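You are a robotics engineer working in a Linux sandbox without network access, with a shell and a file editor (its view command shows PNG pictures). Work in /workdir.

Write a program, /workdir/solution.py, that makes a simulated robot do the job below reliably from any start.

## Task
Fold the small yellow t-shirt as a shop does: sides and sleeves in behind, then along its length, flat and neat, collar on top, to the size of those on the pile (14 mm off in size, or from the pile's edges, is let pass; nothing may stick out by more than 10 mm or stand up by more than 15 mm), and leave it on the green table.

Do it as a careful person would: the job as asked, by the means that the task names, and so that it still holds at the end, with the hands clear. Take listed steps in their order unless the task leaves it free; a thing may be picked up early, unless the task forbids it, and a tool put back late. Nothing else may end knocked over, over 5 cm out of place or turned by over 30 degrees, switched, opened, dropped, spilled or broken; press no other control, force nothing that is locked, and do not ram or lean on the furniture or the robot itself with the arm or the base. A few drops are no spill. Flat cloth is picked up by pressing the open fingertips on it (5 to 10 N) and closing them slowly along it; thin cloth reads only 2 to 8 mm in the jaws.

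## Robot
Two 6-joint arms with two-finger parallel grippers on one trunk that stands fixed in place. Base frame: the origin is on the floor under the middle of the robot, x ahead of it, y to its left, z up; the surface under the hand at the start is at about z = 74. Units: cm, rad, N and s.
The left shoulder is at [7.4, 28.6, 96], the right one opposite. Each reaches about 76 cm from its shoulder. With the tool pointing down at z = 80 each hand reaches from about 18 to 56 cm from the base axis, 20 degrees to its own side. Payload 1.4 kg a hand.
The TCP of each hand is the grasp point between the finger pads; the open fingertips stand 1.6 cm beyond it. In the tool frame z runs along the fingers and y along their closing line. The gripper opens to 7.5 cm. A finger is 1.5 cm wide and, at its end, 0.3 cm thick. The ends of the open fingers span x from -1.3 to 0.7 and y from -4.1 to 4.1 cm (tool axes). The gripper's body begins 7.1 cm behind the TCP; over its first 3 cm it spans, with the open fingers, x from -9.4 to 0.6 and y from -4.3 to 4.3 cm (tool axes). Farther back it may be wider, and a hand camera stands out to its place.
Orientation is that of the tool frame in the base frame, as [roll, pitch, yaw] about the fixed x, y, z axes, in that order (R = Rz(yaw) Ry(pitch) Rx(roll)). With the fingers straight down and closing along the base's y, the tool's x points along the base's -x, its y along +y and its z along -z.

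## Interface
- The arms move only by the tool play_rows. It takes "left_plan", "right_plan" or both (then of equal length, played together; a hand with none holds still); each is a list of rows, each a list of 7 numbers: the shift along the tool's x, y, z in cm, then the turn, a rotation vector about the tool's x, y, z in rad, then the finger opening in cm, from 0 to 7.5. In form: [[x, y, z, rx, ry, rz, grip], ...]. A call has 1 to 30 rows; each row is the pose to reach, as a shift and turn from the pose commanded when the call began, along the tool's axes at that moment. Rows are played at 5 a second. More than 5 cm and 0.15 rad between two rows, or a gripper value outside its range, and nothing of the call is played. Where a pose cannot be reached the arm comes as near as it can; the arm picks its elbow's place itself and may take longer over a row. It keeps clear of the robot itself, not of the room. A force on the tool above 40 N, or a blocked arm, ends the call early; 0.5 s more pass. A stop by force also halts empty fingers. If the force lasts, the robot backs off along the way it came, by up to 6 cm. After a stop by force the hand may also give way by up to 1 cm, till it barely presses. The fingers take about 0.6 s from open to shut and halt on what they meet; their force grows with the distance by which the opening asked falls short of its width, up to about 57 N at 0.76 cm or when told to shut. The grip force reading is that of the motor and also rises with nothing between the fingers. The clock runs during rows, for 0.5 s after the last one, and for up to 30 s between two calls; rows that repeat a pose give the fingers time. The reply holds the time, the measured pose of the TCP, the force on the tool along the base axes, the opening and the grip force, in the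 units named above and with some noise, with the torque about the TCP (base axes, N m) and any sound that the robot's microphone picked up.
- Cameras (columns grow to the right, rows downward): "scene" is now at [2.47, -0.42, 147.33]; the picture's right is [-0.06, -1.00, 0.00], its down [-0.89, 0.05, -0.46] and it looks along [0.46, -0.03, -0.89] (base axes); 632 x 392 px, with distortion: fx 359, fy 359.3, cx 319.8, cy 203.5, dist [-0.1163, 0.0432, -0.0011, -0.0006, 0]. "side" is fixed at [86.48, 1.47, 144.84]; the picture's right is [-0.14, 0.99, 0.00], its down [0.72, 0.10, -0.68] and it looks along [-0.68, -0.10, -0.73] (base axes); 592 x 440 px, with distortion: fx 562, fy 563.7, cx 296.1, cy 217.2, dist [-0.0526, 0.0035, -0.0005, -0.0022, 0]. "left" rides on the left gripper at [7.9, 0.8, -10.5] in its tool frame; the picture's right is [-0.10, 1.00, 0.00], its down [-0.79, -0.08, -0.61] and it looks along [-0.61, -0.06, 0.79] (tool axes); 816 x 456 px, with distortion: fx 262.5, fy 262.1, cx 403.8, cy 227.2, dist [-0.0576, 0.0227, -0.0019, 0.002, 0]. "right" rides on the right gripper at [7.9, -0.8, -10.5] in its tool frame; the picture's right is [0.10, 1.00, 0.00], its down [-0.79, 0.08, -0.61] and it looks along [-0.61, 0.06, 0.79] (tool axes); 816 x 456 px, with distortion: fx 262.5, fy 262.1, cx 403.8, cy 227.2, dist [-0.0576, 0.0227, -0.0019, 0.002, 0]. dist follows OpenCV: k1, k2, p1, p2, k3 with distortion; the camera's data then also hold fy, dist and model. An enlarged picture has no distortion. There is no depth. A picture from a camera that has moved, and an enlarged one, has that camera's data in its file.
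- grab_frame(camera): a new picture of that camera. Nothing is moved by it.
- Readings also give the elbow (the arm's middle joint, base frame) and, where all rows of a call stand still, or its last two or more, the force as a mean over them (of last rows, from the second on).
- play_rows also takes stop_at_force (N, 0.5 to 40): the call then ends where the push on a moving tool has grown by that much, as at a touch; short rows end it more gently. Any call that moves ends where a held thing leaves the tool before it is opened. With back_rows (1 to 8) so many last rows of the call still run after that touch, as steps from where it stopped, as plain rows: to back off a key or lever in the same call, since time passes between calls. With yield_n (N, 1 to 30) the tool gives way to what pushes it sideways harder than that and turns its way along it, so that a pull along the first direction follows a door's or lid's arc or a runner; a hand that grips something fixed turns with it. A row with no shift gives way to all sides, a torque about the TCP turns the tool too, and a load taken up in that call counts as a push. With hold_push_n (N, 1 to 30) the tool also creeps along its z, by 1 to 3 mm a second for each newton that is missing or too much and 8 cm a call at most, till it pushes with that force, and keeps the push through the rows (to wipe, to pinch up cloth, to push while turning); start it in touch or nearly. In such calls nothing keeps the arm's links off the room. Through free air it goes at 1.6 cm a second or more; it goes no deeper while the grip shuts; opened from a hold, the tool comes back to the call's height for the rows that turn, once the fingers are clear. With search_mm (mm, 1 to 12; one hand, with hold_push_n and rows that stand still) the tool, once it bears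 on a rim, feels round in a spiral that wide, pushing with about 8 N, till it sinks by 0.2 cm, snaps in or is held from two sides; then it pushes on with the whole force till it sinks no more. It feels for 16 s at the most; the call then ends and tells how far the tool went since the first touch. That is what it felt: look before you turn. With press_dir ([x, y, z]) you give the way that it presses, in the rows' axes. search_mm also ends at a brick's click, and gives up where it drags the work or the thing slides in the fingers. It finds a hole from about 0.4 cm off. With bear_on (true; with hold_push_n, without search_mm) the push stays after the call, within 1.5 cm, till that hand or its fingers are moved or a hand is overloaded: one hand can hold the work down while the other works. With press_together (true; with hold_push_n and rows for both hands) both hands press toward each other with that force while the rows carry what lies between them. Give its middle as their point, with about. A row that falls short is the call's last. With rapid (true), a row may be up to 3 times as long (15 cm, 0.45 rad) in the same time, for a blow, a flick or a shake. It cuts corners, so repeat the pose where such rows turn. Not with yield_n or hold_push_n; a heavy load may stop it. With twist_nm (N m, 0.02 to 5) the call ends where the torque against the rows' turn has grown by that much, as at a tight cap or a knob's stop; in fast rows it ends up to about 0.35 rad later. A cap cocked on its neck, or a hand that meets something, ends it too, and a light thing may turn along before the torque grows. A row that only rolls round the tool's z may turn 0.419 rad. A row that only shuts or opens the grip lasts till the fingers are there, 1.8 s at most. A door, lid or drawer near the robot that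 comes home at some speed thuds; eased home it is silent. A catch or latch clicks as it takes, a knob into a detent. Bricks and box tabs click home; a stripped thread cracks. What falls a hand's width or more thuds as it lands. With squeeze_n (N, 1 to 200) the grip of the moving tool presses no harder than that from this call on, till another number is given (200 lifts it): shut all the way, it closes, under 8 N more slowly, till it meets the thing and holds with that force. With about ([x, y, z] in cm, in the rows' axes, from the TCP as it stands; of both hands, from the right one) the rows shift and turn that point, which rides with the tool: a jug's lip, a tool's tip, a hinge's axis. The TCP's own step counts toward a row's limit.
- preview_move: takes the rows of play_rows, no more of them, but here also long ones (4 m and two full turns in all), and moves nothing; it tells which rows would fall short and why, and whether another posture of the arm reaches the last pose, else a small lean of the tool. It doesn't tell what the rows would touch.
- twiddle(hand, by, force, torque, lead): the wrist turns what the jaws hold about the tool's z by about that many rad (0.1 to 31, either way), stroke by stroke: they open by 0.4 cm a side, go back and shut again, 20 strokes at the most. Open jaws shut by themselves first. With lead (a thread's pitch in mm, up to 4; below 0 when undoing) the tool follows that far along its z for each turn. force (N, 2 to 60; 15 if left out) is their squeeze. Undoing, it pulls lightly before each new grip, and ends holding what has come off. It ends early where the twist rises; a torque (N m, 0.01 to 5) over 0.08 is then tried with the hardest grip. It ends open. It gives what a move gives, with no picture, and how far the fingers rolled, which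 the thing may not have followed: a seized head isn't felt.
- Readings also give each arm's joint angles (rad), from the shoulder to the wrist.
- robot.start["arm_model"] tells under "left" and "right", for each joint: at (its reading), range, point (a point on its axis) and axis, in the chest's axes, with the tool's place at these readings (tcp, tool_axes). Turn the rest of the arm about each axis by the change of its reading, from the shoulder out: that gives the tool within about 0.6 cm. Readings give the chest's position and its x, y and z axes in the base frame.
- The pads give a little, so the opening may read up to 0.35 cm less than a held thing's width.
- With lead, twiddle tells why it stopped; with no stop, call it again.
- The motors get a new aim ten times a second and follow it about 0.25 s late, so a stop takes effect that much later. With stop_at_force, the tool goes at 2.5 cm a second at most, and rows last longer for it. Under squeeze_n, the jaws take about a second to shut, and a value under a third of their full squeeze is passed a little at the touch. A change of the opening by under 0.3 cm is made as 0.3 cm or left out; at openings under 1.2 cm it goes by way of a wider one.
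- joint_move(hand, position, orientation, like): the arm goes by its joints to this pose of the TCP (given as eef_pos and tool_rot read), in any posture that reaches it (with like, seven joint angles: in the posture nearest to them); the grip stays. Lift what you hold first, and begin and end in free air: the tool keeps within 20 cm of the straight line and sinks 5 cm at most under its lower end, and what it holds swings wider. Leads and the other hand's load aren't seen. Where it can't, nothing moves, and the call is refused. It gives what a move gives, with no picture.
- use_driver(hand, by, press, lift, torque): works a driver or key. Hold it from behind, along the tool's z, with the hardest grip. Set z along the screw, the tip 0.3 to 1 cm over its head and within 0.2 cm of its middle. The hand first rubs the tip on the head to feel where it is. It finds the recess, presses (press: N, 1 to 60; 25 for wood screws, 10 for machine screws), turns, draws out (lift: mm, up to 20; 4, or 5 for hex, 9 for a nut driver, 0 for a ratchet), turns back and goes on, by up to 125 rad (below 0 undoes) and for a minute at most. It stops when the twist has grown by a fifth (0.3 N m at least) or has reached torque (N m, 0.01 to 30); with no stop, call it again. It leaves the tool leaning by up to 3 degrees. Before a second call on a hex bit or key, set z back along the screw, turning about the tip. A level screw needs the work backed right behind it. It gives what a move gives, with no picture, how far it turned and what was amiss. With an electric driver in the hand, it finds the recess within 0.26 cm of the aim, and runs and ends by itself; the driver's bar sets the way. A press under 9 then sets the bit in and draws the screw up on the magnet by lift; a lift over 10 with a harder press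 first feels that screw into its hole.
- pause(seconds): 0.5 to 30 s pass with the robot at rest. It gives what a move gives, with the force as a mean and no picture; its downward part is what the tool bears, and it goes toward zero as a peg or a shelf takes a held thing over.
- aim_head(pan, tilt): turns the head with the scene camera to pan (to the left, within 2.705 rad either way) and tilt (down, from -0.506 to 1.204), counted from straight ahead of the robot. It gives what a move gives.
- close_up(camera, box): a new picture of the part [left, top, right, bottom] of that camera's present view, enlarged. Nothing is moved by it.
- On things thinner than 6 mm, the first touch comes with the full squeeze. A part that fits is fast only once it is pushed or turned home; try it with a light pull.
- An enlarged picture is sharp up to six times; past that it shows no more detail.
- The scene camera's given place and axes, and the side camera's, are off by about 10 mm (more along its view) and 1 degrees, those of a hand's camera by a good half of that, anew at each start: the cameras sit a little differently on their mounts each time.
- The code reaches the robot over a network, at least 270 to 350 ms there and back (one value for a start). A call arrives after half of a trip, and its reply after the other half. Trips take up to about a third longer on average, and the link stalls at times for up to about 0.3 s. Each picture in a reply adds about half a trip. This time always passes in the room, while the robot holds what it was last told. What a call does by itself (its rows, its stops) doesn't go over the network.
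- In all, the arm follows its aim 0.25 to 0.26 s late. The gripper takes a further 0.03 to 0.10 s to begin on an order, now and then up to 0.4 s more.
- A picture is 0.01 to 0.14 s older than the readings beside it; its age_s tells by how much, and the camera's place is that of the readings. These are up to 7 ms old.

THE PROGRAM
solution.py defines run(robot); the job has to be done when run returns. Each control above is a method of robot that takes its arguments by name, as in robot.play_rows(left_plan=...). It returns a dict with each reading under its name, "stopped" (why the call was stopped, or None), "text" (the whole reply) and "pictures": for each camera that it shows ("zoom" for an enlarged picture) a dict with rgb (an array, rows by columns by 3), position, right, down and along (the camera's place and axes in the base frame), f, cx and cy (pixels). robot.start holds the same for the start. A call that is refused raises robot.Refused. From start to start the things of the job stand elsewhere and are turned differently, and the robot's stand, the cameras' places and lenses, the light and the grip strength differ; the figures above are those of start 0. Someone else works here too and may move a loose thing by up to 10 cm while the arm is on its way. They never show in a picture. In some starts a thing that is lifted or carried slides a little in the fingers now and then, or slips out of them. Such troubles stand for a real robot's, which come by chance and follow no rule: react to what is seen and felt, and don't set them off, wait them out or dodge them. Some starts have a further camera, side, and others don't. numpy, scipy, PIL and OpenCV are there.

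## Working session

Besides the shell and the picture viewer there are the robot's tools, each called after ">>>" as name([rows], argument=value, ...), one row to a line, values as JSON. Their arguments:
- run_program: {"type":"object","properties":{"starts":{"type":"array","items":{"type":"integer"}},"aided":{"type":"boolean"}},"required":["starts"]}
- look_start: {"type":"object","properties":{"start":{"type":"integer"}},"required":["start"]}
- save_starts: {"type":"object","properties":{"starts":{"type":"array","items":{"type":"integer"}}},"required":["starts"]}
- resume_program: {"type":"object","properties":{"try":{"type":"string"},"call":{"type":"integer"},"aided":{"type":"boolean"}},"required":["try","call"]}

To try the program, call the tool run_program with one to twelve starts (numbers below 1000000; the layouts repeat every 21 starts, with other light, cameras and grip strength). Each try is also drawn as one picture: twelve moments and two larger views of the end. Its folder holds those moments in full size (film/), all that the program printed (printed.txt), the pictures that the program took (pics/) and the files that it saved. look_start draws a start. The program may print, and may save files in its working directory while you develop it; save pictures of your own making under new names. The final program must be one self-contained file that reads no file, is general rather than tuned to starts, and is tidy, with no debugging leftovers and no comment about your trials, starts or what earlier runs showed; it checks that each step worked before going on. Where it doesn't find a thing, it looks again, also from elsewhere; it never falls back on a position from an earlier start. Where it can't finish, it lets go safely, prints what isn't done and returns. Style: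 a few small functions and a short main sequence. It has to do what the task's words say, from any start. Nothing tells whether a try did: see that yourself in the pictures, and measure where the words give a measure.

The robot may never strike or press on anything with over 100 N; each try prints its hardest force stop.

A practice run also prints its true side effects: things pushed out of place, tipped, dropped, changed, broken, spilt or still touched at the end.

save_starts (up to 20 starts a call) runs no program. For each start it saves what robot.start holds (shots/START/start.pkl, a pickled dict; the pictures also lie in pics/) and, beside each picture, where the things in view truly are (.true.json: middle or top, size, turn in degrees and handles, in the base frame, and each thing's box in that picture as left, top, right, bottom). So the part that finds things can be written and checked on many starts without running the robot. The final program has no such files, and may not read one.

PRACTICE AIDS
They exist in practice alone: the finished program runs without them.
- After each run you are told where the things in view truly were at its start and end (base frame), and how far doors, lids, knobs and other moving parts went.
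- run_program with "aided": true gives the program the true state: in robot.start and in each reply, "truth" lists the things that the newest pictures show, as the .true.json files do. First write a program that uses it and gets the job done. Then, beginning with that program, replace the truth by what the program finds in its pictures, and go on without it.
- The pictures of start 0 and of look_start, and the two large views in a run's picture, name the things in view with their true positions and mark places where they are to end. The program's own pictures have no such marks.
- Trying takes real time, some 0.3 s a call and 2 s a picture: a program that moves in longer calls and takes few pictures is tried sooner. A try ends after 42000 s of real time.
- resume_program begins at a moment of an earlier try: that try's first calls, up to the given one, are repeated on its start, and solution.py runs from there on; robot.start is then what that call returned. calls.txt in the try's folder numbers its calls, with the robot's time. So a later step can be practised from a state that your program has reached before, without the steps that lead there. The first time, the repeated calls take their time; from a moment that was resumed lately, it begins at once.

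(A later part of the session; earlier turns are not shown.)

```bash
cd /workdir; sed -n 420,830p final.py
```

```text
        if not trusted:
            raise Upset('the shirt is not where it was seen')
        arm.offset, arm.twist = tip + error[:3] - arm.tip, Rot.from_rotvec(error[3:])


# ---------------------------------------------------------------- looking

def spot(bot):
    """An enlarged picture of the whole shirt, with the hands out of the way; None if it doesn't show."""
    bot.head_pic = bot.grab('scene')
    points = outline(bot.head_pic, whole=True)
    if len(points) < 60:
        return None
    pic = bot.zoom((points.min(0) + points.max(0)) / 2, 27)
    return pic if len(edge_pixels(pic, whole=True)) >= 200 else None


def survey(bot):
    """Find the flat shirt and the table's edge, and set the cameras right by the shirt's known outline."""
    bot.park()
    for x, y in ((48, -12), (48, -30), (48, 8), (60, -12)):
        bot.robot.aim_head(pan=float(np.arctan2(y, x + 3)), tilt=float(np.arctan2(148 - TABLE, np.hypot(x, y) - 3)))
        pic = spot(bot)
        likeness, stage, shirt = recognise(outline(pic, whole=True), bot.edge) if pic else (0, None, None)
        log('SURVEY', round(likeness, 2), stage)  #DEV
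        if stage == FLAT and likeness > 0.7:
            break
    else:
        raise Failed('no flat yellow t-shirt is to be seen')
    known = np.array([shirt(a, s)[:2] for a, s in SHAPES[FLAT]])
    error, _ = camera_error(pic, edge_pixels(pic, whole=True), shirt(17, 0), known, 0.4, np.zeros(6),
                            np.array([2, 2, 1.5, 0.025, 0.025, 0.03]), ((0.6, 100), (0.2, 150)))
    bot.head_error = shirt(17, 0), error
    bot.edge = table_map(shifted(bot.head_pic, *bot.head_error), shirt)[0]
    log('   calib', error[:3], np.degrees(error[3:]), _, 'edge', round(bot.edge, 1))  #DEV


def look(bot):
    """With the hands out of the way, find how far the shirt is folded and where it and the pile lie."""
    bot.park()
    for _ in range(3):
        pic = spot(bot)
        points = outline(pic, whole=True) if pic else np.zeros((0, 2))
        points = points[points[:, 0] > bot.edge - 0.5]
        likeness, stage, shirt = recognise(points, bot.edge)
        log('LOOK', stage, round(likeness, 2), shirt and shirt.numbers())  #DEV
        if likeness > 0.35:
            break
    else:
        raise Failed('the shirt no longer lies in a shape that can be folded')
    if stage == ONE_SIDE:
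        shirt = track(points, shirt, SHAPES[FLAT], lambda a, s: s > -5)
    if stage < STRIP:
        bot.pile = table_map(shifted(bot.head_pic, *bot.head_error), shirt)[1]
    bot.stage, bot.shirt, bot.outline = stage, shirt, points
    dev_look(bot)  #DEV


def track(points, frame, shape, part):
    """The shirt's new frame, from the part of its shape that lies still on the table."""
    found, share = fit(points[part(*frame.local(points).T)], shape[part(*shape.T)], frame)
    log('   track', found.numbers() - frame.numbers(), round(share, 2))  #DEV
    return found if share > 0.5 else frame


def meet(bot):
    """Let each hand have its first look at the shirt, with its fingertips before plain cloth."""
    shirt = bot.shirt
    if bot.left.tip_from_camera is None:
        x, y = shirt(16, 0)[:2] - BASE['left']
        bearing = Frame(*shirt(16, 0)[:2], np.arctan2(y, x))
        bot.go({bot.left: [(bearing(-15, 0, 11), tool(bearing.heading, 0.35), 7.5)]}, 4.5)
        bot.sight(bot.left, within=55)
        bot.park()
    if bot.right.tip_from_camera is None:
        bot.go({bot.right: [(shirt(12, 0, 14), tool(shirt.heading, 0.1), 7.5)]}, 4.5)
        bot.sight(bot.right, within=55)


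# ---------------------------------------------------------------- handling cloth

def backward(turn):
    """A soft, tilted wrist lets the tips creep outward as they press; this much back per cm down makes up for it."""
    fingers = turn.apply(UP)
    return -fingers * LEVEL / abs(fingers[2])


def touch(bot, poses):
    """Set the open fingertips down from just above, till they press."""
    bot.go({arm: [(tip + 2 * UP, turn)] for arm, (tip, turn) in poses.items()}, 1.0, fine=True)
    bot.go({arm: [(tip + 0.5 * UP, turn), (tip + 1.2 * (backward(turn) - UP), turn)]
            for arm, (tip, turn) in poses.items()}, 0.8, fine=True)
    for _ in range(2):
        light = {arm: backward(turn) - UP for arm, (_, turn) in poses.items() if arm.push < 4.5}
        if light:
            bot.by({arm: [(down / 2, arm.told[2]), (down, arm.told[2])] for arm, down in light.items()})


def press(bot, poses, width, within=32, tolerance=None):
    """Press the open fingertips on the cloth, once more if they miss by over `tolerance`; tell where they are."""
    bot.go({arm: [(tip + 8 * UP, turn, width), (tip + 4 * UP, turn)] for arm, (tip, turn) in poses.items()}, 4.0)
    aims, places = {}, {}
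    for arm, (tip, turn) in poses.items():
        bot.sight(arm, within)
        out = np.r_[tip[:2] - BASE[arm.name], 0]
        aims[arm] = tip - out / np.linalg.norm(out) * np.interp(np.linalg.norm(out), [50, 60], [0, 0.6]), turn
    for last in (False, True):
        touch(bot, aims)
        places.update({arm: bot.sight(arm, 12, touching=True) if tolerance else arm.place() for arm in aims})
        misses = {arm: (poses[arm][0] - places[arm]) * LEVEL for arm in aims}
        log('   MISS', *misses.values())  #DEV
        aims = {arm: (tip + 0.6 * misses[arm], turn) for arm, (tip, turn) in aims.items()
                if tolerance and np.linalg.norm(misses[arm]) > tolerance}
        if last or not aims:
            return places
        bot.go({arm: [(arm.place() + k * UP, turn) for k in (1, 3.5)] for arm, (_, turn) in aims.items()}, 1.5)


def pinch(bot, grips, width, **aiming):
    """Pinch up the cloth's edge, one finger on the cloth and one sweeping in from beside it; tell where it is held.

    A grip is: the inner finger's place, the tool's turn, the side of the outer finger, and a shift for each new try.
    """
    held = {}
    for again in range(3):
        left_to_do = {arm: (tip + again * shift, turn, turn.apply([0, side, 0]) * LEVEL)
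                      for arm, (tip, turn, side, shift) in grips.items() if arm not in held}
        places = press(bot, {arm: (tip + out * width / 2, turn) for arm, (tip, turn, out) in left_to_do.items()},
                       width, **aiming)
        openings = [*np.linspace(width, 0, 7)[1:], 0]
        bot.by({arm: [(-out * 0.8 * (width - w), w) for w in openings] for arm, (_, _, out) in left_to_do.items()})
        bot.go({arm: [(arm.place() + 2.5 * UP, turn)] for arm, (_, turn, _) in left_to_do.items()})
        held.update({arm: places[arm] - out * width / 2 for arm, (_, _, out) in left_to_do.items()
                     if arm.width > EMPTY})
        log('   TRY', again, [arm.name for arm in held])  #DEV
        if len(held) == len(grips):
            return held
    raise Upset('the fingers caught no cloth')


def carry(bot, ways, step, fine=False):
    """Move the hands with cloth in them, and make sure that it is still there."""
    bot.go(ways, step, fine)
    if any(arm.width < EMPTY for arm in ways):
        raise Upset('the cloth slipped from the fingers')


def let_go(bot):
    """Open the fingers wherever they are, and lift the hands clear."""
    low = [arm for arm in bot.arms if arm.place()[2] < TABLE + 18]
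    if low:
        bot.by({arm: [(0.3 * UP, max(arm.width, 3.0))] * 3 + [(8 * UP, max(arm.width, 3.0))] for arm in low})


def slide(bot, stops, point, width):
    """Press on a point (a, s) of the shirt and draw it over the table through these frames."""
    arm, frames = bot.right, [bot.shirt] + stops
    tilt = max(least_tilt(arm.name, f(*point), f.heading) for f in frames)
    log('SLIDE', bot.shirt.numbers(), 'to', stops[-1].numbers(), 'tilt', round(tilt, 2))  #DEV
    press(bot, {arm: (bot.shirt(*point), tool(bot.shirt.heading, tilt))}, width)
    point, depth = bot.shirt.local(arm.place()), (arm.told[0] + arm.offset)[2] - TABLE
    way = []
    for f, g in zip(frames, stops):
        count = int(max(abs(g.heading - f.heading) * 20, np.linalg.norm(g(*point) - f(*point))) / 1.5) + 1
        way += [f.toward(g, k / count, point) for k in range(1, count + 1)]
    bot.go({arm: [(f(*point, depth), tool(f.heading, tilt)) for f in way]})
    rest = (stops[-1](*point) - arm.place()) * LEVEL
    if np.linalg.norm(rest) > 0.5:
        bot.by({arm: [(rest, width)]}, 1.0)
    bot.go({arm: [(arm.place() + k * UP, tool(stops[-1].heading, tilt)) for k in (1, 8)]})


# ---------------------------------------------------------------- the job

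def work_place(bot):
    """Where the shirt should lie for its next fold: in reach, clear of the pile, and square."""
    if bot.stage == STRIP:
        return Frame(27, 0, 0)
    rightmost, clearance = (-21, 27) if bot.stage == FLAT else (-28, 12)
    return Frame(bot.edge + 1, max(rightmost, bot.shirt.origin[1] if bot.pile is None else bot.pile + clearance), 0)


def lies_ready(bot):
    x, y, heading = bot.shirt.numbers() - work_place(bot).numbers()
    return -1.5 < x < 2 and abs(y) < 3 and abs(heading) < (0.08 if bot.stage == FLAT else 0.25)


def bring(bot):
    """Slide the shirt to its work place by its middle. Folded cloth wrinkles if twisted, so that is seldom done."""
    goal = work_place(bot)
    point, width = {FLAT: ((17.6, 0), 7.5), ONE_SIDE: ((17.3, 2.4), 6.0), STRIP: ((17.6, 0), 3.5)}[bot.stage]
    if bot.stage != FLAT and abs(bot.shirt.heading) < 0.25:
        goal = frame_through(goal(*point), point, bot.shirt.heading)
    x, y, heading = goal.numbers()
    slide(bot, [Frame(bot.edge + 1, y, heading), goal] if x < bot.edge - 1 else [goal], point, width)


def fold_at_hem(points, frame, side):
    """How far from the middle line a side's fold meets the hem; nan where that is hidden."""
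    a, s = frame.local(points).T * [[1], [side]]
    near = (s > 4) & (s < 13.8) & (np.abs(a - 2.5) < 1.5)
    log('   prof', np.array([np.median(np.r_[s[(s > 4) & (s < 13.8) & (np.abs(a - t) < 1.5)], 0]) for t in range(3, 32, 4)]).round(1))  #DEV
    return np.median(s[near]) if near.sum() > 4 else np.nan


def fold_side(bot, side):
    """Carry a sleeve over the back, and draw it toward the collar till the whole side has followed."""
    arm, shirt = bot.right, bot.shirt
    shape, width = shirt.local(bot.outline), 4.0
    a, s = (25.9 if side < 0 else 25.4), 19.4
    yaw, rest = (0.0, 1.5) if side < 0 else (0.15, 2.2)

    def lean(part):
        return Rot.from_rotvec(shirt.u * side * 0.45 * part)

    def turn(part, leant=0.3):
        tilt = min(0.6, np.interp(part, [0, 1], tilts) + 0.3 * np.sin(np.pi * part))
        return lean(part * leant) * tool(shirt.heading + yaw * (1 - part), tilt)

    def arc(angle):
        part, radius = angle / np.pi, s - FOLD_LINE
        return shirt(a - np.interp(part, [0, 0.5, 0.8, 1], [0, 1.1, 2, 1.6]),
                     side * (FOLD_LINE + (radius - 3.5 * part) * np.cos(angle)),
                     1.5 + (rest + 1.5) * part + 0.55 * radius * np.sin(angle)), turn(part)

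    def other_side(a, s):
        return side * s < 5

    tilts = [least_tilt(arm.name, shirt(a, side * (s + 2), 1), shirt.heading + yaw),
             least_tilt(arm.name, shirt(a + 1.5, side * (2 * FOLD_LINE - s), 3), shirt.heading, lean(1), 0.5)]
    log('FOLD', side, np.array(tilts))  #DEV
    bot.go({arm: [(shirt(a, side * (2 * FOLD_LINE - s), 9), turn(1, 0.6), width)]}, 4.5)
    bot.sight(arm)
    landing = arm.offset, arm.twist
    grip = shirt(a, side * s), turn(0), side, -0.4 * shirt.u - 0.3 * side * shirt.v
    a, s = shirt.local(pinch(bot, {arm: grip}, width, tolerance=0.7)[arm]) * [1, side]
    log('   PICK', round(a, 2), round(s, 2))  #DEV
    carry(bot, {arm: [arc(angle) for angle in (0.6, 1.0, 1.4)]}, 3.0)
    shirt = track(bot.view(shirt), shirt, shape, other_side)
    arm.offset, arm.twist = landing
    mirrored = 2 * FOLD_LINE - s
    carry(bot, {arm: [arc(angle) for angle in (1.8, 2.2, 2.55, 2.85)]}, 3.0)
    carry(bot, {arm: [(shirt(a + 0.2, side * (mirrored + 2.6), rest + 3), turn(1))]}, 1.5, fine=True)
    for pulls in range(6):
        points = bot.view(shirt)
        shirt = track(points, shirt, shape, other_side)
        wide = fold_at_hem(points, shirt, side) - FOLD_LINE
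        now_a, now_s = shirt.local(arm.place())
        log('   HELD', round(now_a - a, 2), round(side * now_s - mirrored, 2), 'z', round(arm.place()[2] - TABLE, 1), 'line', round(wide + FOLD_LINE, 2))  #DEV
        if not wide > 0.35 or pulls == 5:
            break
        pull = np.clip(wide / 1.9, 0.35, 1.4)
        bot.settle({arm: (shirt(now_a + pull, now_s - side * 0.35 * pull, rest + 3), turn(1))})
    bot.settle({arm: (shirt(now_a, side * (mirrored + 1.5), rest), turn(1, 1))})
    wrist = -arm.told[1].apply(UP)
    wrist -= shirt.u * (wrist @ shirt.u)
    bot.by({arm: [(0.5 * UP, 1.0), (1.2 * UP + 0.5 * wrist, 2.0), (1.5 * UP + 3 * wrist, 2.0),
                  (6 * UP + 4 * wrist, 2.0)]}, 2.3)


def shoulder_turn(arm, shirt, part, lean):
    """The turn of a hand that holds a shoulder, part of the way through the last fold."""
    heading = shirt.heading - arm.side * np.radians(50 + 60 * part)
    return Rot.from_rotvec(-shirt.v * lean) * tool(heading, 0.6)


def take_shoulders(bot):
    """Pinch both shoulder corners; tell where each is held, as (a, s) from the middle between them."""
    shirt, grips, corners = bot.shirt, {}, []
    shape = shirt.local(bot.outline)
    for arm in bot.arms:
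        diagonal = np.array([np.sin(np.radians(50)), arm.side * np.cos(np.radians(50))])
        rim = shape[arm.side * shape[:, 1] > 6]
        if len(rim) < 20:
            raise Upset('a shoulder does not show')
        corners.append(rim[rim @ diagonal > (rim @ diagonal).max() - 0.5].mean(0))
        aside = np.array([-abs(diagonal[1]), arm.side * diagonal[0]]) * VAR['aside']  #DEV
        grips[arm] = (shirt(*(corners[-1] - 2.2 * diagonal + aside)), shoulder_turn(arm, shirt, 0, 0), arm.side,
                      -0.15 * (shirt.u + arm.side * shirt.v))
    held = pinch(bot, grips, 4.5, within=14, tolerance=1.2)
    log('   CORNERS', *corners, 'PICK', *[shirt.local(p) for p in held.values()])  #DEV
    return {arm: shirt.local(held[arm]) - [0, np.mean(corners, 0)[1]] + [0, 0.6 * arm.side] for arm in bot.arms}


def draw_out(bot, holds):
    """Draw the strip away by its shoulders till its hem lies well on the table; tell its frame and its hem's shape."""
    shirt, goal = bot.shirt, Frame(max(bot.edge + 2, 35), 0, 0)
    ahead = goal.origin[0] - 0.8
    for _ in range(3):
        lean = np.clip(0.05 * (ahead - bot.shirt.origin[0]), 0, 0.45)
        frames = [shirt.toward(Frame(ahead, 0, 0), part, (LENGTH, 0)) for part in (0.5, 1)]
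        carry(bot, {arm: [(f(*holds[arm], height), shoulder_turn(arm, f, 0, lean * height / 5))
                          for f, height in zip(frames, (4, 5))] for arm in bot.arms}, 1.5)
        points = bot.view(goal)
        a, s = goal.local(points).T
        if (np.abs(s) < 6).sum() < 20:
            raise Upset('the hem does not show')
        guess = Frame(*goal(np.percentile(a[np.abs(s) < 6], 10), 0)[:2], shirt.heading / 2)
        shirt = track(points, guess, SHAPES[STRIP], lambda a, s: a < 13)
        short = goal.origin[0] - shirt.origin[0]
        log('   HEM', shirt.numbers(), 'short', round(short, 1), *[shirt.local(arm.place()) - holds[arm] for arm in bot.arms])  #DEV
        if short < 0.7:
            break
        ahead += short + 0.3
    return shirt, shirt.local(points)


def side_lengths(points, shirt):
    """The folded shirt's length on the left and on the right, from points taken at the fold's height."""
    a, s = shirt.local(points).T
    far = (a > 13) & (a < 26) & (np.abs(s) < 6)
    if far.sum() < 20 or np.ptp(s[far]) < 6:
        return None
    return dict(zip(SIDE, np.polyval(np.polyfit(s[far], a[far], 1), [5.7, -5.7])))


def fold_length(bot):
    """Bring the shoulders over onto the hem, and steer each hand so that the fold comes square."""
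    shirt = bot.shirt
    bot.go({arm: [([41, shirt(5, 11 * arm.side)[1], TABLE + 11], shoulder_turn(arm, shirt, 1, 0.45), 4.5)]
            for arm in bot.arms}, 4.5)
    for arm in bot.arms:
        bot.sight(arm)
    landing = {arm: (arm.offset, arm.twist) for arm in bot.arms}
    holds = take_shoulders(bot)
    shirt, shape = draw_out(bot, holds)
    ends = {arm: LENGTH + 0.9 - holds[arm][0] for arm in bot.arms}

    def pose(arm, a, height, part=1.0):
        return shirt(a, holds[arm][1], height), shoulder_turn(arm, shirt, part, 0.15 + 0.3 * part)

    for arm in bot.arms:
        arm.offset, arm.twist = (arm.offset + landing[arm][0]) / 2, landing[arm][1]
    apex = VAR['apex']  #DEV
    carry(bot, {arm: [pose(arm, holds[arm][0] - 7, 8, 0.45), pose(arm, 18, apex, 0.8)] for arm in bot.arms}, 2.0)
    dev_side(bot, shirt(15, 0), 'top', 22)  #DEV
    for arm in bot.arms:
        arm.offset = landing[arm][0]
    carry(bot, {arm: [pose(arm, ends[arm] + 7, apex * 0.93)] for arm in bot.arms}, 2.0)
    shirt = track(bot.view(shirt), shirt, shape, lambda a, s: a < 6)
    for short, height in ((3.5, apex * 0.7), (1.3, 4.0), (0, 2.6)):
        carry(bot, {arm: [pose(arm, ends[arm] + short, height)] for arm in bot.arms}, 1.5, fine=True)
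        pic = bot.zoom(shirt(10, 0), 18)
        shirt = track(outline(pic), shirt, shape, lambda a, s: a < 4)
        lengths = side_lengths(outline(pic, 1.9), shirt)
        log('   LAND', short, lengths and np.array([*lengths.values()]), *[shirt.local(arm.place()) - [ends[arm], holds[arm][1]] for arm in bot.arms], np.array([arm.place()[2] - TABLE for arm in bot.arms]))  #DEV
        if lengths and short < 2:
            for arm in bot.arms:
                ends[arm] -= np.clip(VAR['gain'] * (lengths[arm.name] - np.mean([*lengths.values()])), -0.6, 0.6)
    bot.settle({arm: pose(arm, ends[arm], 2.6) for arm in bot.arms})
    dev_held(bot, shirt, shape)  #DEV
    ways = {}
    for arm in bot.arms:
        out = -shoulder_turn(arm, shirt, 1, 0.45).apply([0, arm.side, 0]) * LEVEL
        out /= np.linalg.norm(out)
        ways[arm] = [(0.3 * UP, 1.0), (0.6 * UP + 0.5 * out, 1.6), (0.9 * UP + 5 * out, 1.6), (7 * (UP + out), 1.6)]
    bot.by(ways, 2.3)


def folded_size(bot):
    """Length and width of the folded shirt."""
    pic = bot.zoom(bot.shirt(9, 0), 15)
    low, high = (bot.shirt.local(outline(pic, height, whole=True)) for height in (0.4, 2.2))
    return np.array([np.percentile(high[:, 0], 97) - np.percentile(low[:, 0], 3), np.ptp(low[:, 1]) - 0.3])


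def fold(bot):
    """Do what the shirt needs next, till it is folded."""
    slides = 0
    for _ in range(14):
        look(bot)
        if bot.stage == FOLDED:
            return
        try:
            meet(bot)
            if slides < 2 and not lies_ready(bot):
                slides += 1
                bring(bot)
            elif bot.stage == STRIP:
                slides = 0
                fold_length(bot)
            else:
                slides = 0
                fold_side(bot, -1 if bot.stage == FLAT else 1)
        except Upset as upset:
            print(f'Looking again: {upset}.')
            log('UPSET', upset)  #DEV
            let_go(bot)
    raise Failed('the folds did not succeed')


def run(robot):
    bot = Bot(robot)
    dev_begin(bot)  #DEV
    try:
        survey(bot)
        fold(bot)
        dev_end(bot)  #DEV
        size = folded_size(bot)
        if np.abs(size - PILE_SIZE).max() > LEEWAY:
            raise Failed(f'the shirt is folded, but to {size[0]:.1f} x {size[1]:.1f} cm, not to the size of the pile')
        print(f'Folded to {size[0]:.1f} x {size[1]:.1f} cm.')
    except (Failed, robot.Refused) as reason:
        let_go(bot)
        print(f'Not done: {reason}.')
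```

```bash
cd /workdir; cat dev.py; cat exp.py; cat ids.py | head -30; cat tmp/last.py tmp/tru.py; ls tmp | head -80; ls runs | tail -30
```

```text
# ---- DEV
import time, sys, pickle
np.set_printoptions(precision=2, suppress=True)
T0=time.time(); VAR={}; CNT=[0]; LAST={}
def log(*a):
    with open('log.txt','a') as f: print(*a,file=f)
def ortho(p,c,half=30,res=0.1,z=TABLE+0.3):
    s=np.arange(half,-half,-res); X,Y=np.meshgrid(c[0]+s,c[1]+s,indexing='ij')
    uv=project(p,np.stack([X,Y,np.full_like(X,z)],-1)).astype(np.float32)
    return cv2.remap(np.ascontiguousarray(p['rgb']),uv[...,0],uv[...,1],cv2.INTER_LINEAR)
def save(im,name):
    CNT[0]+=1; cv2.imwrite(f'v{CNT[0]:02d}_{name}.png',np.ascontiguousarray(im[...,::-1]))
def dev_move(b,parts,r,cut):
    f=sys._getframe(2); names=[]
    while f and len(names)<3: names.append(f.f_code.co_name); f=f.f_back
    tag=[n for n in names if n not in('go','by','carry')][0]
    for a in parts: log(f"[{r['t']:.0f}s/{time.time()-T0:.0f}] {tag} {a.name[0]} tip {a.place()} F {r[a.name+'_force']} w {a.width}")
    if cut: log('      !',[l for l in r['text'].split('\n') if not l.startswith(('left_','right_','t:','chest','head','left joints','right joints'))])
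def dev_zoom(b,r,c,half):
    LAST['pic']=shifted(r['pictures']['zoom'],*b.head_error); LAST['c']=c; LAST['half']=half
    LAST['truth']=[{k:o[k] for k in o if k not in('name','box','centre')} for o in r.get('truth') or [] if 'yellow' in o['name']]
    who=sys._getframe(2).f_code.co_name
    if who=='view': who=sys._getframe(3).f_code.co_name
    if who in('fold_length','draw_out'): LAST[who]=LAST.get(who,0)+1; keep(f'{who[-3:]}{LAST[who]}')
def keep(name,res=0.1):
    save(ortho(LAST['pic'],LAST['c'],LAST['half'],res),name)
    for t in LAST['truth']: log('   truth',name,t)
def dev_look(b):
    k=LAST['n',b.stage]=LAST.get(('n',b.stage),-1)+1; name='FHSE'[b.stage]+str(k); keep(name)
    log('   AT',name,b.shirt.numbers(),'pile',b.pile and round(b.pile,1))
    if b.stage in(1,2):
        for sd in(-1,1)[:b.stage]: fold_at_hem(b.outline,b.shirt,sd)
        if k==0: dev_side(b,b.shirt(24,0),name+'_side')
def dev_side(b,c,name,half=14):
    if 'side' not in b.robot.start['pictures']: return
    p=b.robot.start['pictures']['side']; u,v=project(p,c); k=half*p['f']/np.linalg.norm(c-p['position'])
    box=[int(max(0,u-k)),int(max(0,v-k)),int(min(p['rgb'].shape[1],u+k)),int(min(p['rgb'].shape[0],v+k))]
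    if min(box[2]-box[0],box[3]-box[1])>30: save(b.robot.close_up(camera='side',box=box)['pictures']['zoom']['rgb'],name)
def dev_held(b,F,shape):
    p=b.zoom(F(10,0),18); keep('held'); F=track(outline(p),F,shape,lambda a,s:a<4); log('   HELDEND',side_lengths(outline(p,1.9),F))
def dev_result(b,name):
    size=folded_size(b); keep(name,0.05); log('   SIZE',name,'len',size[0].round(1),'hem 0 wid',size[1].round(1),side_lengths(outline(LAST['pic'],1.9),b.shirt)); dev_side(b,b.shirt(9,0),name+'_side',16)
    F=b.shirt; arm=b.right; pics=[]
    for a,s in((10,-2.5),(10,2.5),(6,2.5)):
        b.go({arm:[(F(a,s,17),tool(F.heading,0),7.5)]},4.5); p=b.grab('right'); uv=project(p,[F(i,j)-arm.offset for i in(-3,22) for j in(-12,12)])
        lo=np.clip(uv.min(0),0,[700,400]); hi=np.clip(uv.max(0),50,[816,456])
        z=b.robot.close_up(camera='right',box=[int(v) for v in(*lo,*hi)])['pictures']['zoom']
        z=shifted(z,arm.tip,np.r_[arm.offset,arm.twist.as_rotvec()]); pics.append({k:z[k] for k in('rgb','position','right','down','along','f','cx','cy')})
    pickle.dump((F.numbers(),pics),open(name+'.pkl','wb'))
def dev_pat(b,spots,w=7.5,deep=0.0):
    F=b.shirt; arm=b.right
    for a,s in spots:
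        P=F(a,s); R=tool(F.heading,least_tilt('right',P,F.heading))
        b.go({arm:[(P+UP*9,R,w),(P+UP*4.5,R)]},4); b.go({arm:[(P+UP*2,R),(P+(backward(R)-UP)*deep,R)]},1,fine=True); b.go({arm:[(arm.place()+UP*2,R),(arm.place()+UP*8,R)]},2,fine=False)
def dev_end(b):
    dev_result(b,'E')
    if VAR.get('pat'):
        dev_pat(b,VAR['pat'],VAR.get('patw',7.5),VAR.get('deep',0.0)); look(b); dev_result(b,'P'); b.park()
    else: b.park()
def dev_begin(b):
    VAR.update(variant(start_id(b.robot))); log('VAR',VAR)
def variant(s):
    i=[1,0,5,3,15,7,6,13,19,17,10,11].index(s)
    return dict(aside=[0,0.7][i%2],apex=[8,10,12][i%3],gain=[0,1.2][i//6],pat=[[(15.5,-2.6),(15.5,2.6)],[(3.5,-2.2),(3.5,2.2)]][i//2%2],deep=0.3)
IDS={(35.89, 24.5): 3, (34.77, 18.98): 184, (26.81, 5.77): 8, (32.88, 7.31): 5, (30.74, 12.9): 17, (35.91, 16.41): 79, (36.35, 15.75): 9, (26.49, 7.7): 2, (26.31, 6.64): 11, (36.34, 15.93): 13, (26.74, 6.84): 6, (30.5, 13.5): 163, (33.79, 21.43): 14, (35.36, 17.88): 19, (34.17, 20.1): 205, (34.04, 19.97): 100, (30.74, 13.03): 268, (36.32, 23.1): 142, (34.92, 18.66): 7, (26.79, 6.34): 0, (28.55, 17.18): 121, (33.08, 21.51): 226, (25.7, 8.82): 10, (33.12, 21.88): 18, (34.76, 18.84): 15, (28.65, 17.05): 58, (35.77, 16.73): 37, (34.96, 18.9): 12, (35.92, 16.34): 16, (26.38, 6.72): 4, (32.2, 8.74): 1, (32.62, 22.22): 247}
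def start_id(robot): return IDS[tuple(robot.start['left_eef_pos'][:2])]
import sys,glob
from PIL import Image, ImageDraw
run=sys.argv[1]; starts=sys.argv[2].split(','); names=sys.argv[3].split(','); box=[float(v) for v in sys.argv[4].split(',')] if len(sys.argv)>4 else [0,0,1,1]; cols=int(sys.argv[5]) if len(sys.argv)>5 else 4
ims=[]
for s in starts:
    for nm in names:
        f=sorted(glob.glob(f'runs/{run}_start{s}/v[0-9]*_{nm}.png'))
        f=[x for x in f if x.split('/')[-1].split('_',1)[1]==nm+'.png']
        if not f: continue
        im=Image.open(f[-1]).convert('RGB'); W,H=im.size; im=im.crop((int(W*box[0]),int(H*box[1]),int(W*box[2]),int(H*box[3])))
        w=1600//cols; im=im.resize((w,int(im.height*w/im.width)),Image.LANCZOS); ImageDraw.Draw(im).text((3,3),s+' '+nm,fill=(255,0,0)); ims.append(im)
h=max(i.height for i in ims); S=Image.new('RGB',(1600,h*((len(ims)+cols-1)//cols)))
for i,im in enumerate(ims): S.paste(im,(i%cols*(1600//cols),i//cols*h))
S.save('tmp/a.png')
import sys,re,glob,ast,numpy as np,cv2
np.set_printoptions(precision=1,suppress=True)
for d in sorted(glob.glob(f'runs/{sys.argv[1]}_start*'),key=lambda d:int(d.split('start')[1])):
    L=open(d+'/log.txt').read()
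    for nm in sys.argv[2].split(','):
        m=re.findall(r'truth '+nm+r' (\{.*\})',L)
        if not m: continue
        t=ast.literal_eval(m[-1]); c=np.array(t['corners']); o=np.array(t['own_corners']); n=np.array(t['neck'])
        v=o[1,:2]-o[0,:2]; v/=np.linalg.norm(v); u=np.array([v[1],-v[0]]); h=(o[0,:2]+o[1,:2])/2
        Q=np.c_[(c[:,:2]-h)@u,(c[:,:2]-h)@v]; s=re.findall(r'SIZE '+nm+r' len (\S+) hem \S+ wid (\S+)',L)
        print(d.split('start')[1].rjust(3),nm,'a',Q[:,0],'s',Q[:,1],'neck',np.array([(n[:2]-h)@u,(n[:2]-h)@v]),'z',round(t['top_z']-74,1),'cz',c[:,2]-74,s[-1:] )
E.pkl
P.pkl
a.png
b.png
crop.py
last.py
lib_013.py
log.txt
m.png
mock.py
pinches.py
scenes_a.png
scenes_b.png
steps_013.py
steps_016.py
t1.py
t10.py
t11.py
t2.py
t3.py
t4.py
t5.py
t6.py
t7.py
t8.py
t9.py
t_mask.py
t_touch.py
tru.py
v01_F0.png
v02_F1.png
v03_H0.png
v04_H0_side.png
v05_H1.png
v06_S0.png
v07_S0_side.png
v08_S1.png
v09_out1.png
v10_top.png
v11_gth1.png
v12_gth2.png
v13_gth3.png
v14_gth4.png
v15_held.png
v16_E0.png
v17_E.png
v18_E_side.png
v19_E1.png
v20_P.png
v21_P_side.png
016_start17
016_start19
016_start3
016_start5
016_start6
016_start7
017_start0
017_start1
017_start10
017_start11
017_start13
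017_start15
017_start17
017_start19
017_start3
017_start5
017_start6
017_start7
018_start0
018_start1
018_start10
018_start11
018_start13
018_start15
018_start17
018_start19
018_start3
018_start5
018_start6
018_start7
```

```bash
cd /workdir; cat steps.py
```

```text
UP=np.array([0,0,1.]); I=Rot.identity(); H='right'; SG={'left':1,'right':-1}
class Lost(Exception): pass
def V(v): return np.r_[v,0]
def park(b): b.go({h:[PARK[h]] for h in PARK},4.5)
def view(b,F,name=None,half=26):
    P=outline(b.zoom(F(17,0),half,name),TZ+0.4); return P[np.linalg.norm(P-F(17,0)[:2],axis=1)<36]
def survey(b):
    park(b); b.head([48,-12]); p=b.r.grab_frame(camera='scene')['pictures']['scene']; b.cam=p
    P=outline(p,one=True); c=(P.min(0)+P.max(0))/2; z=b.zoom(c,27,'start'); F,q=find_shirt(outline(z,TZ+0.4,True)); b.fix=calibrate(z,F)
    b.ref=outline(corrected(z,*b.fix),TZ+0.4,True); F,q=fit(b.ref,densify(SHAPE),Frame(*F.x[:3]))
    b.edge,pile=table_map(corrected(p,*b.fix),F); b.pile=pile[:,1].max(); b.F=F
    log('SURVEY',F.x,round(q,2),'edge',round(b.edge,1),'pile',round(b.pile,1))
    d=F(16,0)[:2]-BASE['left']; az=np.arctan2(d[1],d[0]); d=V(d/np.linalg.norm(d))
    b.go({'left':[(F(16,0,11)-d*15,tool(az,0.35))]},4.5); b.sight('left',b.ref,'first')
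    b.go({'left':[PARK['left']]},4.5)
    b.go({H:[(F(12,0,14),tool(F.th,0.1))]},4.5); b.sight(H,b.ref)
def track(b,P,F,keep=lambda a,s:a>-99,ref=None):
    ref=b.F.local(b.ref) if ref is None else ref; ref=ref[keep(*ref.T)]; return fit(P[keep(*F.local(P).T)],ref,F,sig=(1.5,0.6,0.25))
def relook(b,F,name,keep=lambda a,s:a>-99):
    park(b); P=view(b,F,name,28); G,q=track(b,P,F,keep); b.F,b.ref=G,P
    log('   RELOOK',name,G.x,'off',G.x-F.x,round(q,2)); return G
def back(R): z=R.apply([0,0,1]); return -z*[1,1,0]/abs(z[2])
def touch(b,G,w):
    b.go({h:[(P+UP*2,R)] for h,(P,R) in G.items()},1,'near',fine=True)
    b.go({h:[(P+UP*0.5,R),(P-UP*1.2+back(R)*1.2,R)] for h,(P,R) in G.items()},0.8,'press',fine=True)
    for i in range(2):
        light={h:back(R)-UP for h,(P,R) in G.items() if b.s[h+'_force'][2]<4.5}
        if light: b.by({h:[(d*.5,w),(d,w)] for h,d in light.items()},tag='more')
def press(b,G,w,tol=None,name=None,reach=32):
    b.go({h:[(P+UP*8,R,w),(P+UP*4,R)] for h,(P,R) in G.items()},4,'over')
    for h in G: b.sight(h,b.ref,reach=reach)
    def creep(h,P): d=V(P[:2]-BASE[h]); r=np.linalg.norm(d); return d/r*np.interp(r,[50,60],[0,0.6])
    todo={h:(P-creep(h,P),R) for h,(P,R) in G.items()}; got={}
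    for i in range(2):
        touch(b,todo,w)
        if tol is None: return {h:b.at(h) for h in G}
        got.update({h:b.sight(h,b.ref,name+'press',False,12,True) for h in todo}); miss={h:(G[h][0]-got[h])*[1,1,0] for h in todo}; log('   MISS',miss)
        todo={h:(todo[h][0]+miss[h]*0.6,G[h][1]) for h in todo if np.linalg.norm(miss[h])>tol}
        if not todo or i==1: return got
        b.go({h:[(b.at(h)+UP*1,R),(b.at(h)+UP*3.5,R)] for h,(P,R) in todo.items()},1.5,'again')
def between(F,G,k,about):
    """the frame part way from F to G, turning about the shirt's point `about`"""
    th=F.th+(G.th-F.th)*k; c=F(*about)[:2]*(1-k)+G(*about)[:2]*k
    return Frame(*(c-Frame(0,0,th)(*about)[:2]),th)
def slide(b,stops,at,turn,name,w=7.5,speed=1.5,keep=lambda a,s:a>-99):
    F=b.F; G=stops[-1]; log('SLIDE',F.x,'to',G.x); t=0 if turn else max(aim(H,f(*at),f.th,least=0) for f in[F]+stops)
    pose=lambda F:eased(H,F(*at),tool(F.th+turn,t),0.1 if turn else 0)
    got=F.local(press(b,{H:(F(*at),pose(F))},w)[H][None])[0]; lag=b.cmd[H][0]-b.pose(H)[0]; z=b.at(H)[2]-TZ; lag[:2]=0; way=[]
    for f,g in zip([F]+stops,stops):
        n=int(max(abs(g.th-f.th)*20,np.linalg.norm(g(*at)-f(*at)))/speed)+1; way+=[between(f,g,k/n,at) for k in range(1,n+1)]
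    b.go({H:[(f(*got,z)+lag,pose(f)) for f in way]},3,'slide')
    rest=(G(*got)-b.at(H))*[1,1,0]
    if np.linalg.norm(rest)>0.5: b.by({H:[(rest,w)]},1,'rest')
    b.go({H:[(b.at(H)+UP*1,pose(G)),(b.at(H)+UP*8,pose(G))]},3,'lift')
    return relook(b,G,name,keep)
def side_line(P,F,sg):
    """where the fold lies at the hem and at the shoulder; nan where it is hidden"""
    a,s=F.local(P).T; s=s*sg; k=(s>4)&(s<13.8)
    at=lambda t,d=1.5:np.median(s[k&(np.abs(a-t)<d)]) if (k&(np.abs(a-t)<d)).sum()>4 else np.nan
    log('      prof',np.array([at(t) for t in range(3,32,4)]).round(1))
    return np.array([at(2.5),at(28.5,2.5)])
def nip(b,G,w,name,pin=1.6,n=6,reach=32,tol=0.7,hard=0,film=False):
    """G: hand -> place of the inner finger, turn of the tool, side of the outer finger"""
    out={h:R.apply([0,sg,0])*[1,1,0] for h,(P,R,sg) in G.items()}
    got=press(b,{h:(P+out[h]*w/2,R) for h,(P,R,sg) in G.items()},w,tol,name,reach)
    if hard: b.by({h:[((back(G[h][1])-UP)*hard,w)] for h in G},0.5,tag='hard')
    gs=list(np.linspace(w,0,n+1)[1:])+[0]; w0=w
    for j,part in enumerate([gs[:7],gs[7:10],gs[10:13],gs[13:]] if film else [gs]):
        b.by({h:[(-out[h]*pin*(w0-g)/2,g) for g in part] for h in G},tag='shut'); w0=part[-1]
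        if film:
            for h in G: b.snap(h,f'film{j}')
    b.go({h:[(b.at(h)+UP*2.5,G[h][1])] for h in G},3,'up')
    return {h:got[h]-out[h]*w/2 for h in G if b.s[h+'_grip_width']>0.015}
def pinch(b,G,w,name,shift,**kw):
    got={}
    for i in range(4):
        got.update(nip(b,{h:(P+shift[h]*i,R,sg) for h,(P,R,sg) in G.items() if h not in got},w,name,**kw)); log('   TRY',name,i,list(got))
        if len(got)==len(G): return got
    raise Lost()
def held(b,hs):
    if min(b.s[h+'_grip_width'] for h in hs)<0.015:
        for h in hs: b.snap(h,'lost')
        raise Lost()
def settle(b,G,tol=0.3,n=2,tag='settle'):
    for i in range(n):
        b.go({h:[G[h]] for h in G},1.0,tag,fine=True)
        G={h:G[h] for h in G if np.linalg.norm((b.at(h)-G[h][0])*[1,1,0.5])>=tol}
        if not G: break
def aim(h,P,az,L=I,most=0.6,least=0.1):
    for t in np.arange(least,most+0.01,0.05):
        if slack(h,P,L*tool(az,t))[0]>0.08: break
    return t
def release(b,ways,sweep=False):
    M={}
    for h,way in ways.items():
        bk=-b.cmd[h][1].apply([0,0,1]); bk=way*(bk@way)+UP*bk[2]
        M[h]=[(UP*0.3,1.0),(UP*0.6+way*0.5,1.6),(UP*0.9+way*5,1.6),(UP*7+way*7,1.6)] if sweep else [(UP*0.5,1.0),(UP*1.2+bk*0.5,2.0),(UP*1.5+bk*3,2.0),(UP*6+bk*4,2.0)]
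    b.by(M,2.3,'free')
def side_fold(b,sg,want=(7.9,7.6),ret=0,a=25.9,s=19.4,w=4.0,dip=2.0,lean=0.45,high=0.55,z=1.5,yaw=0.0,end=(-0.3,1.5),up=3.0,name='side'):
    F=b.F; fl=want[1]; L=lambda k:Rot.from_rotvec(V(F.u)*sg*lean*k)
    t0=aim(H,F(a,sg*(s+2),1),F.th+yaw); t1=aim(H,F(a+1.5,sg*(2*fl-s),3),F.th,L(1),0.5)
    R=lambda k,l=0.3:L(k*l)*tool(F.th+yaw*(1-k),min(0.6,t0+(t1-t0)*k+0.3*np.sin(np.pi*k)))
    log('FOLD',sg,'tilts',round(t0,2),round(t1,2),a,s,'dip',dip,'high',high,'yaw',yaw,'lean',lean,'ret',ret,'up',up)
    b.go({H:[(F(a,sg*(2*fl-s),9),R(1,.6),w)]},4.5); b.sight(H,b.ref); place=b.off[H],b.turn[H]
    got=F.local(pinch(b,{H:(F(a,sg*s),R(0),sg)},w,name,{H:-V(F.u*0.4+F.v*sg*0.3)})[H][None])[0]; a,s=got[0],abs(got[1])
    r=s-fl; arc=lambda t:(F(a-dip*np.interp(t/np.pi,[0,.5,.8,1],[0,.55,1,.8]),sg*(fl+(r-3.5*t/np.pi)*np.cos(t)),1.5+(z+up-1.5)*t/np.pi+high*r*np.sin(t)),R(t/np.pi))
    b.go({H:[arc(t) for t in(0.6,1.0,1.4)]},3,'rise'); held(b,[H])
    keep=lambda a,s:(sg*s<5)
    F2,q=track(b,view(b,F),F,keep); log('   PICK',got,'shift',F2.x-F.x,round(q,2)); F=F2
    b.off[H],b.turn[H]=place
    b.go({H:[arc(t) for t in(1.8,2.2,2.55,2.85)]},3,'fall')
    b.go({H:[(F(a+0.2,sg*(2*fl-s+2.6),z+up),R(1))]},1.5,'land',fine=True)
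    for i in range(5):
        P=view(b,F); F,q=track(b,P,F,keep); line=side_line(P,F,sg); A,S=F.local(b.at(H)[None])[0]*[1,sg]
        log('   HELD',round(A-a,2),round(S-(2*fl-s),2),'z',round(b.at(H)[2]-TZ,1),'LINE',line,round(q,2))
        e=line[0]-want[0]
        if not e>0.25 or i==4: break
        d=np.clip(e/1.7,0.4,1.4); settle(b,{H:(F(A+d,sg*(S-0.35*d),z+up),R(1))})
    settle(b,{H:(F(A-ret,sg*(2*fl-s+end[1]),z),R(1,1))}); A,S=F.local(b.at(H)[None])[0]*[1,sg]; log('   END',round(A-a,2),round(S-(2*fl-s),2))
    release(b,{H:-sg*V(F.v)}); F=relook(b,F,name,keep); line=side_line(b.ref,F,sg); log('   DONE',name,line)
    oblique(b,F(24,0),name+'_side')
    return line
def sides(strip,lo,hi):
    A,S=strip.T; return {h:np.median(SG[h]*S[(A>lo)&(A<hi)&(SG[h]*S>5)]) for h in SG}
def corner(F,P,h,az,depth):
    Q=F.local(P); Q=Q[SG[h]*Q[:,1]>6]; d=np.array([np.sin(az),SG[h]*np.cos(az)]); k=Q@d
    c=Q[k>k.max()-0.5].mean(0); log('   CORNER',h,c); return F(*(c-d*(depth-0.25)))
def measure(b,F,name):
    p=b.zoom(F(9,0),15,name,res=0.05); lo,hi=(F.local(outline(p,TZ+z,True)) for z in(0.3,1.7))
    hem=np.percentile(lo[:,0],8); cut=lambda t:hi[np.abs(hi[:,0]-t)<0.7,1]
    log('   SIZE',name,'len',round(hi[:,0].max()-lo[:,0].min(),1),'hem',round(hem,1),'wid',round(np.ptp(hi[:,1]),1),'L',np.array([max(cut(t),default=0) for t in range(1,17,3)]).round(1),'R',np.array([min(cut(t),default=0) for t in range(1,17,3)]).round(1))
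def length_fold(b,strip,az=(50,110),depth=2.7,w=4.5,lean=0.45,z=2.6,gap=0.6,sweep=False,apex=8,spread=1.0,name='E'):
    F=b.F; top=sides(strip,27,32); low=sides(strip,2,8); log('LAST',F.x,az,'apex',apex,'spread',spread,'depth',depth,np.array([*top.values(),*low.values()])); b.rim=0.5
    def R(h,k,l): return Rot.from_rotvec(-V(F.v)*l)*tool(F.th-SG[h]*np.radians(az[0]+(az[1]-az[0])*k),0.6)
    b.go({h:[(np.array([41,F(5,SG[h]*11)[1],TZ+11]),R(h,1,lean),w)] for h in SG},4.5)
    for h in SG: b.sight(h,b.ref,name+'pre')
    place={h:(b.off[h],b.turn[h]) for h in SG}
    got=pinch(b,{h:(corner(F,b.ref,h,np.radians(az[0]),depth),R(h,0,0),SG[h]) for h in SG},w,name,{h:-V(F.u*0.15+F.v*SG[h]*0.15) for h in SG},reach=14,tol=1.2)
    got={h:F.local(got[h][None])[0] for h in SG}; log('   PICK',got)
    for h in SG: b.snap(h,name+'up')
    F0=F; ahead=0; goal=max(b.edge+1.0,35); short=goal-F.o[0]
    for i in range(3):
        ahead+=max(0,short+0.5)
        b.go({h:[(F0(got[h][0]+ahead*k-0.5,got[h][1]+SG[h]*spread*k,3+2*k),R(h,0,min(0.45,ahead*k*0.05))) for k in(0.5,1)] for h in SG},1.5,'lift'); held(b,SG)
        P=view(b,F0,name+'_lift'); Q=F.local(P); hem=np.percentile(Q[np.abs(Q[:,1])<6,0],10)
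        F,q=track(b,P,Frame(*F(hem,0)[:2],F.th),lambda a,s:a<13,strip); short=goal-F.o[0]; log('   HEM',F.x,round(q,2),'short',round(short,1),{h:F.local(b.at(h)[None])[0] for h in SG})
        if short<0.6: break
    mid=(low['left']-low['right']-top['left']+top['right'])/2
    def way(h):
        a,s=got[h]; s+=SG[h]*spread; to=35.9+gap-a
        return [(F(x,s+mid*k,y),R(h,k,0.15+(lean-0.15)*k)) for x,y,k in[(a-apex+1,apex,0.45),(18,apex,0.8),(to+7,apex*0.85,1),(to+3.5,z+2.2,1),(to,z,1)]]
    for h in SG: b.off[h],b.turn[h]=(b.off[h]+place[h][0])/2,place[h][1]
    b.go({h:way(h)[:2] for h in SG},2,'top'); held(b,SG); oblique(b,F(15,0),name+'_top_side',22)
    F2,q=track(b,view(b,F,name+'_top'),F,lambda a,s:a<10,strip); log('   TOP shift',F2.x-F.x,round(q,2))
    if q>0.6: F=F2
    for h in SG: b.off[h]=place[h][0]
    b.go({h:way(h)[2:4] for h in SG},2,'fall')
    F2,q=track(b,view(b,F,name+'_low'),F,lambda a,s:a<4,strip); log('   LOW shift',F2.x-F.x,round(q,2))
    if q>0.6: F=F2
    settle(b,{h:way(h)[4] for h in SG}); log('   END',{h:F.local(np.array([b.at(h),way(h)[4][0]])).ravel() for h in SG})
    for h in SG: b.snap(h,name+'held')
    b.zoom(F(9,0),18,name+'_held')
    unit=lambda d:d*[1,1,0]/np.hypot(*d[:2])
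    release(b,{h:unit(-R(h,1,lean).apply([0,SG[h],0])) for h in SG},sweep); park(b)
    measure(b,F,name); oblique(b,F(9,0),name+'_side'); return F
def pat(b,F):
    for a in(9,15.5):
        P=F(a,0); R=tool(F.th,aim(H,P,F.th)); b.go({H:[(P+UP*9,R,7.5),(P+UP*4.5,R)]},4,'pat'); b.go({H:[(P-UP*0.5+back(R),R)]},1,'pat',fine=True); b.go({H:[(b.at(H)+UP*8,R)]},2,'pat')
    park(b); measure(b,F,'P'); oblique(b,F(9,0),'P_side')
def oblique(b,c,name,half=14):
    if 'side' not in b.r.start['pictures']: return
    p=b.r.start['pictures']['side']; u,v=project(p,c); k=half*p['f']/np.linalg.norm(c-p['position'])
    box=[int(max(0,u-k)),int(max(0,v-k)),int(min(p['rgb'].shape[1],u+k)),int(min(p['rgb'].shape[0],v+k))]
    if min(box[2]-box[0],box[3]-box[1])>30: b.save(b.r.close_up(camera='side',box=box)['pictures']['zoom']['rgb'],name)
```

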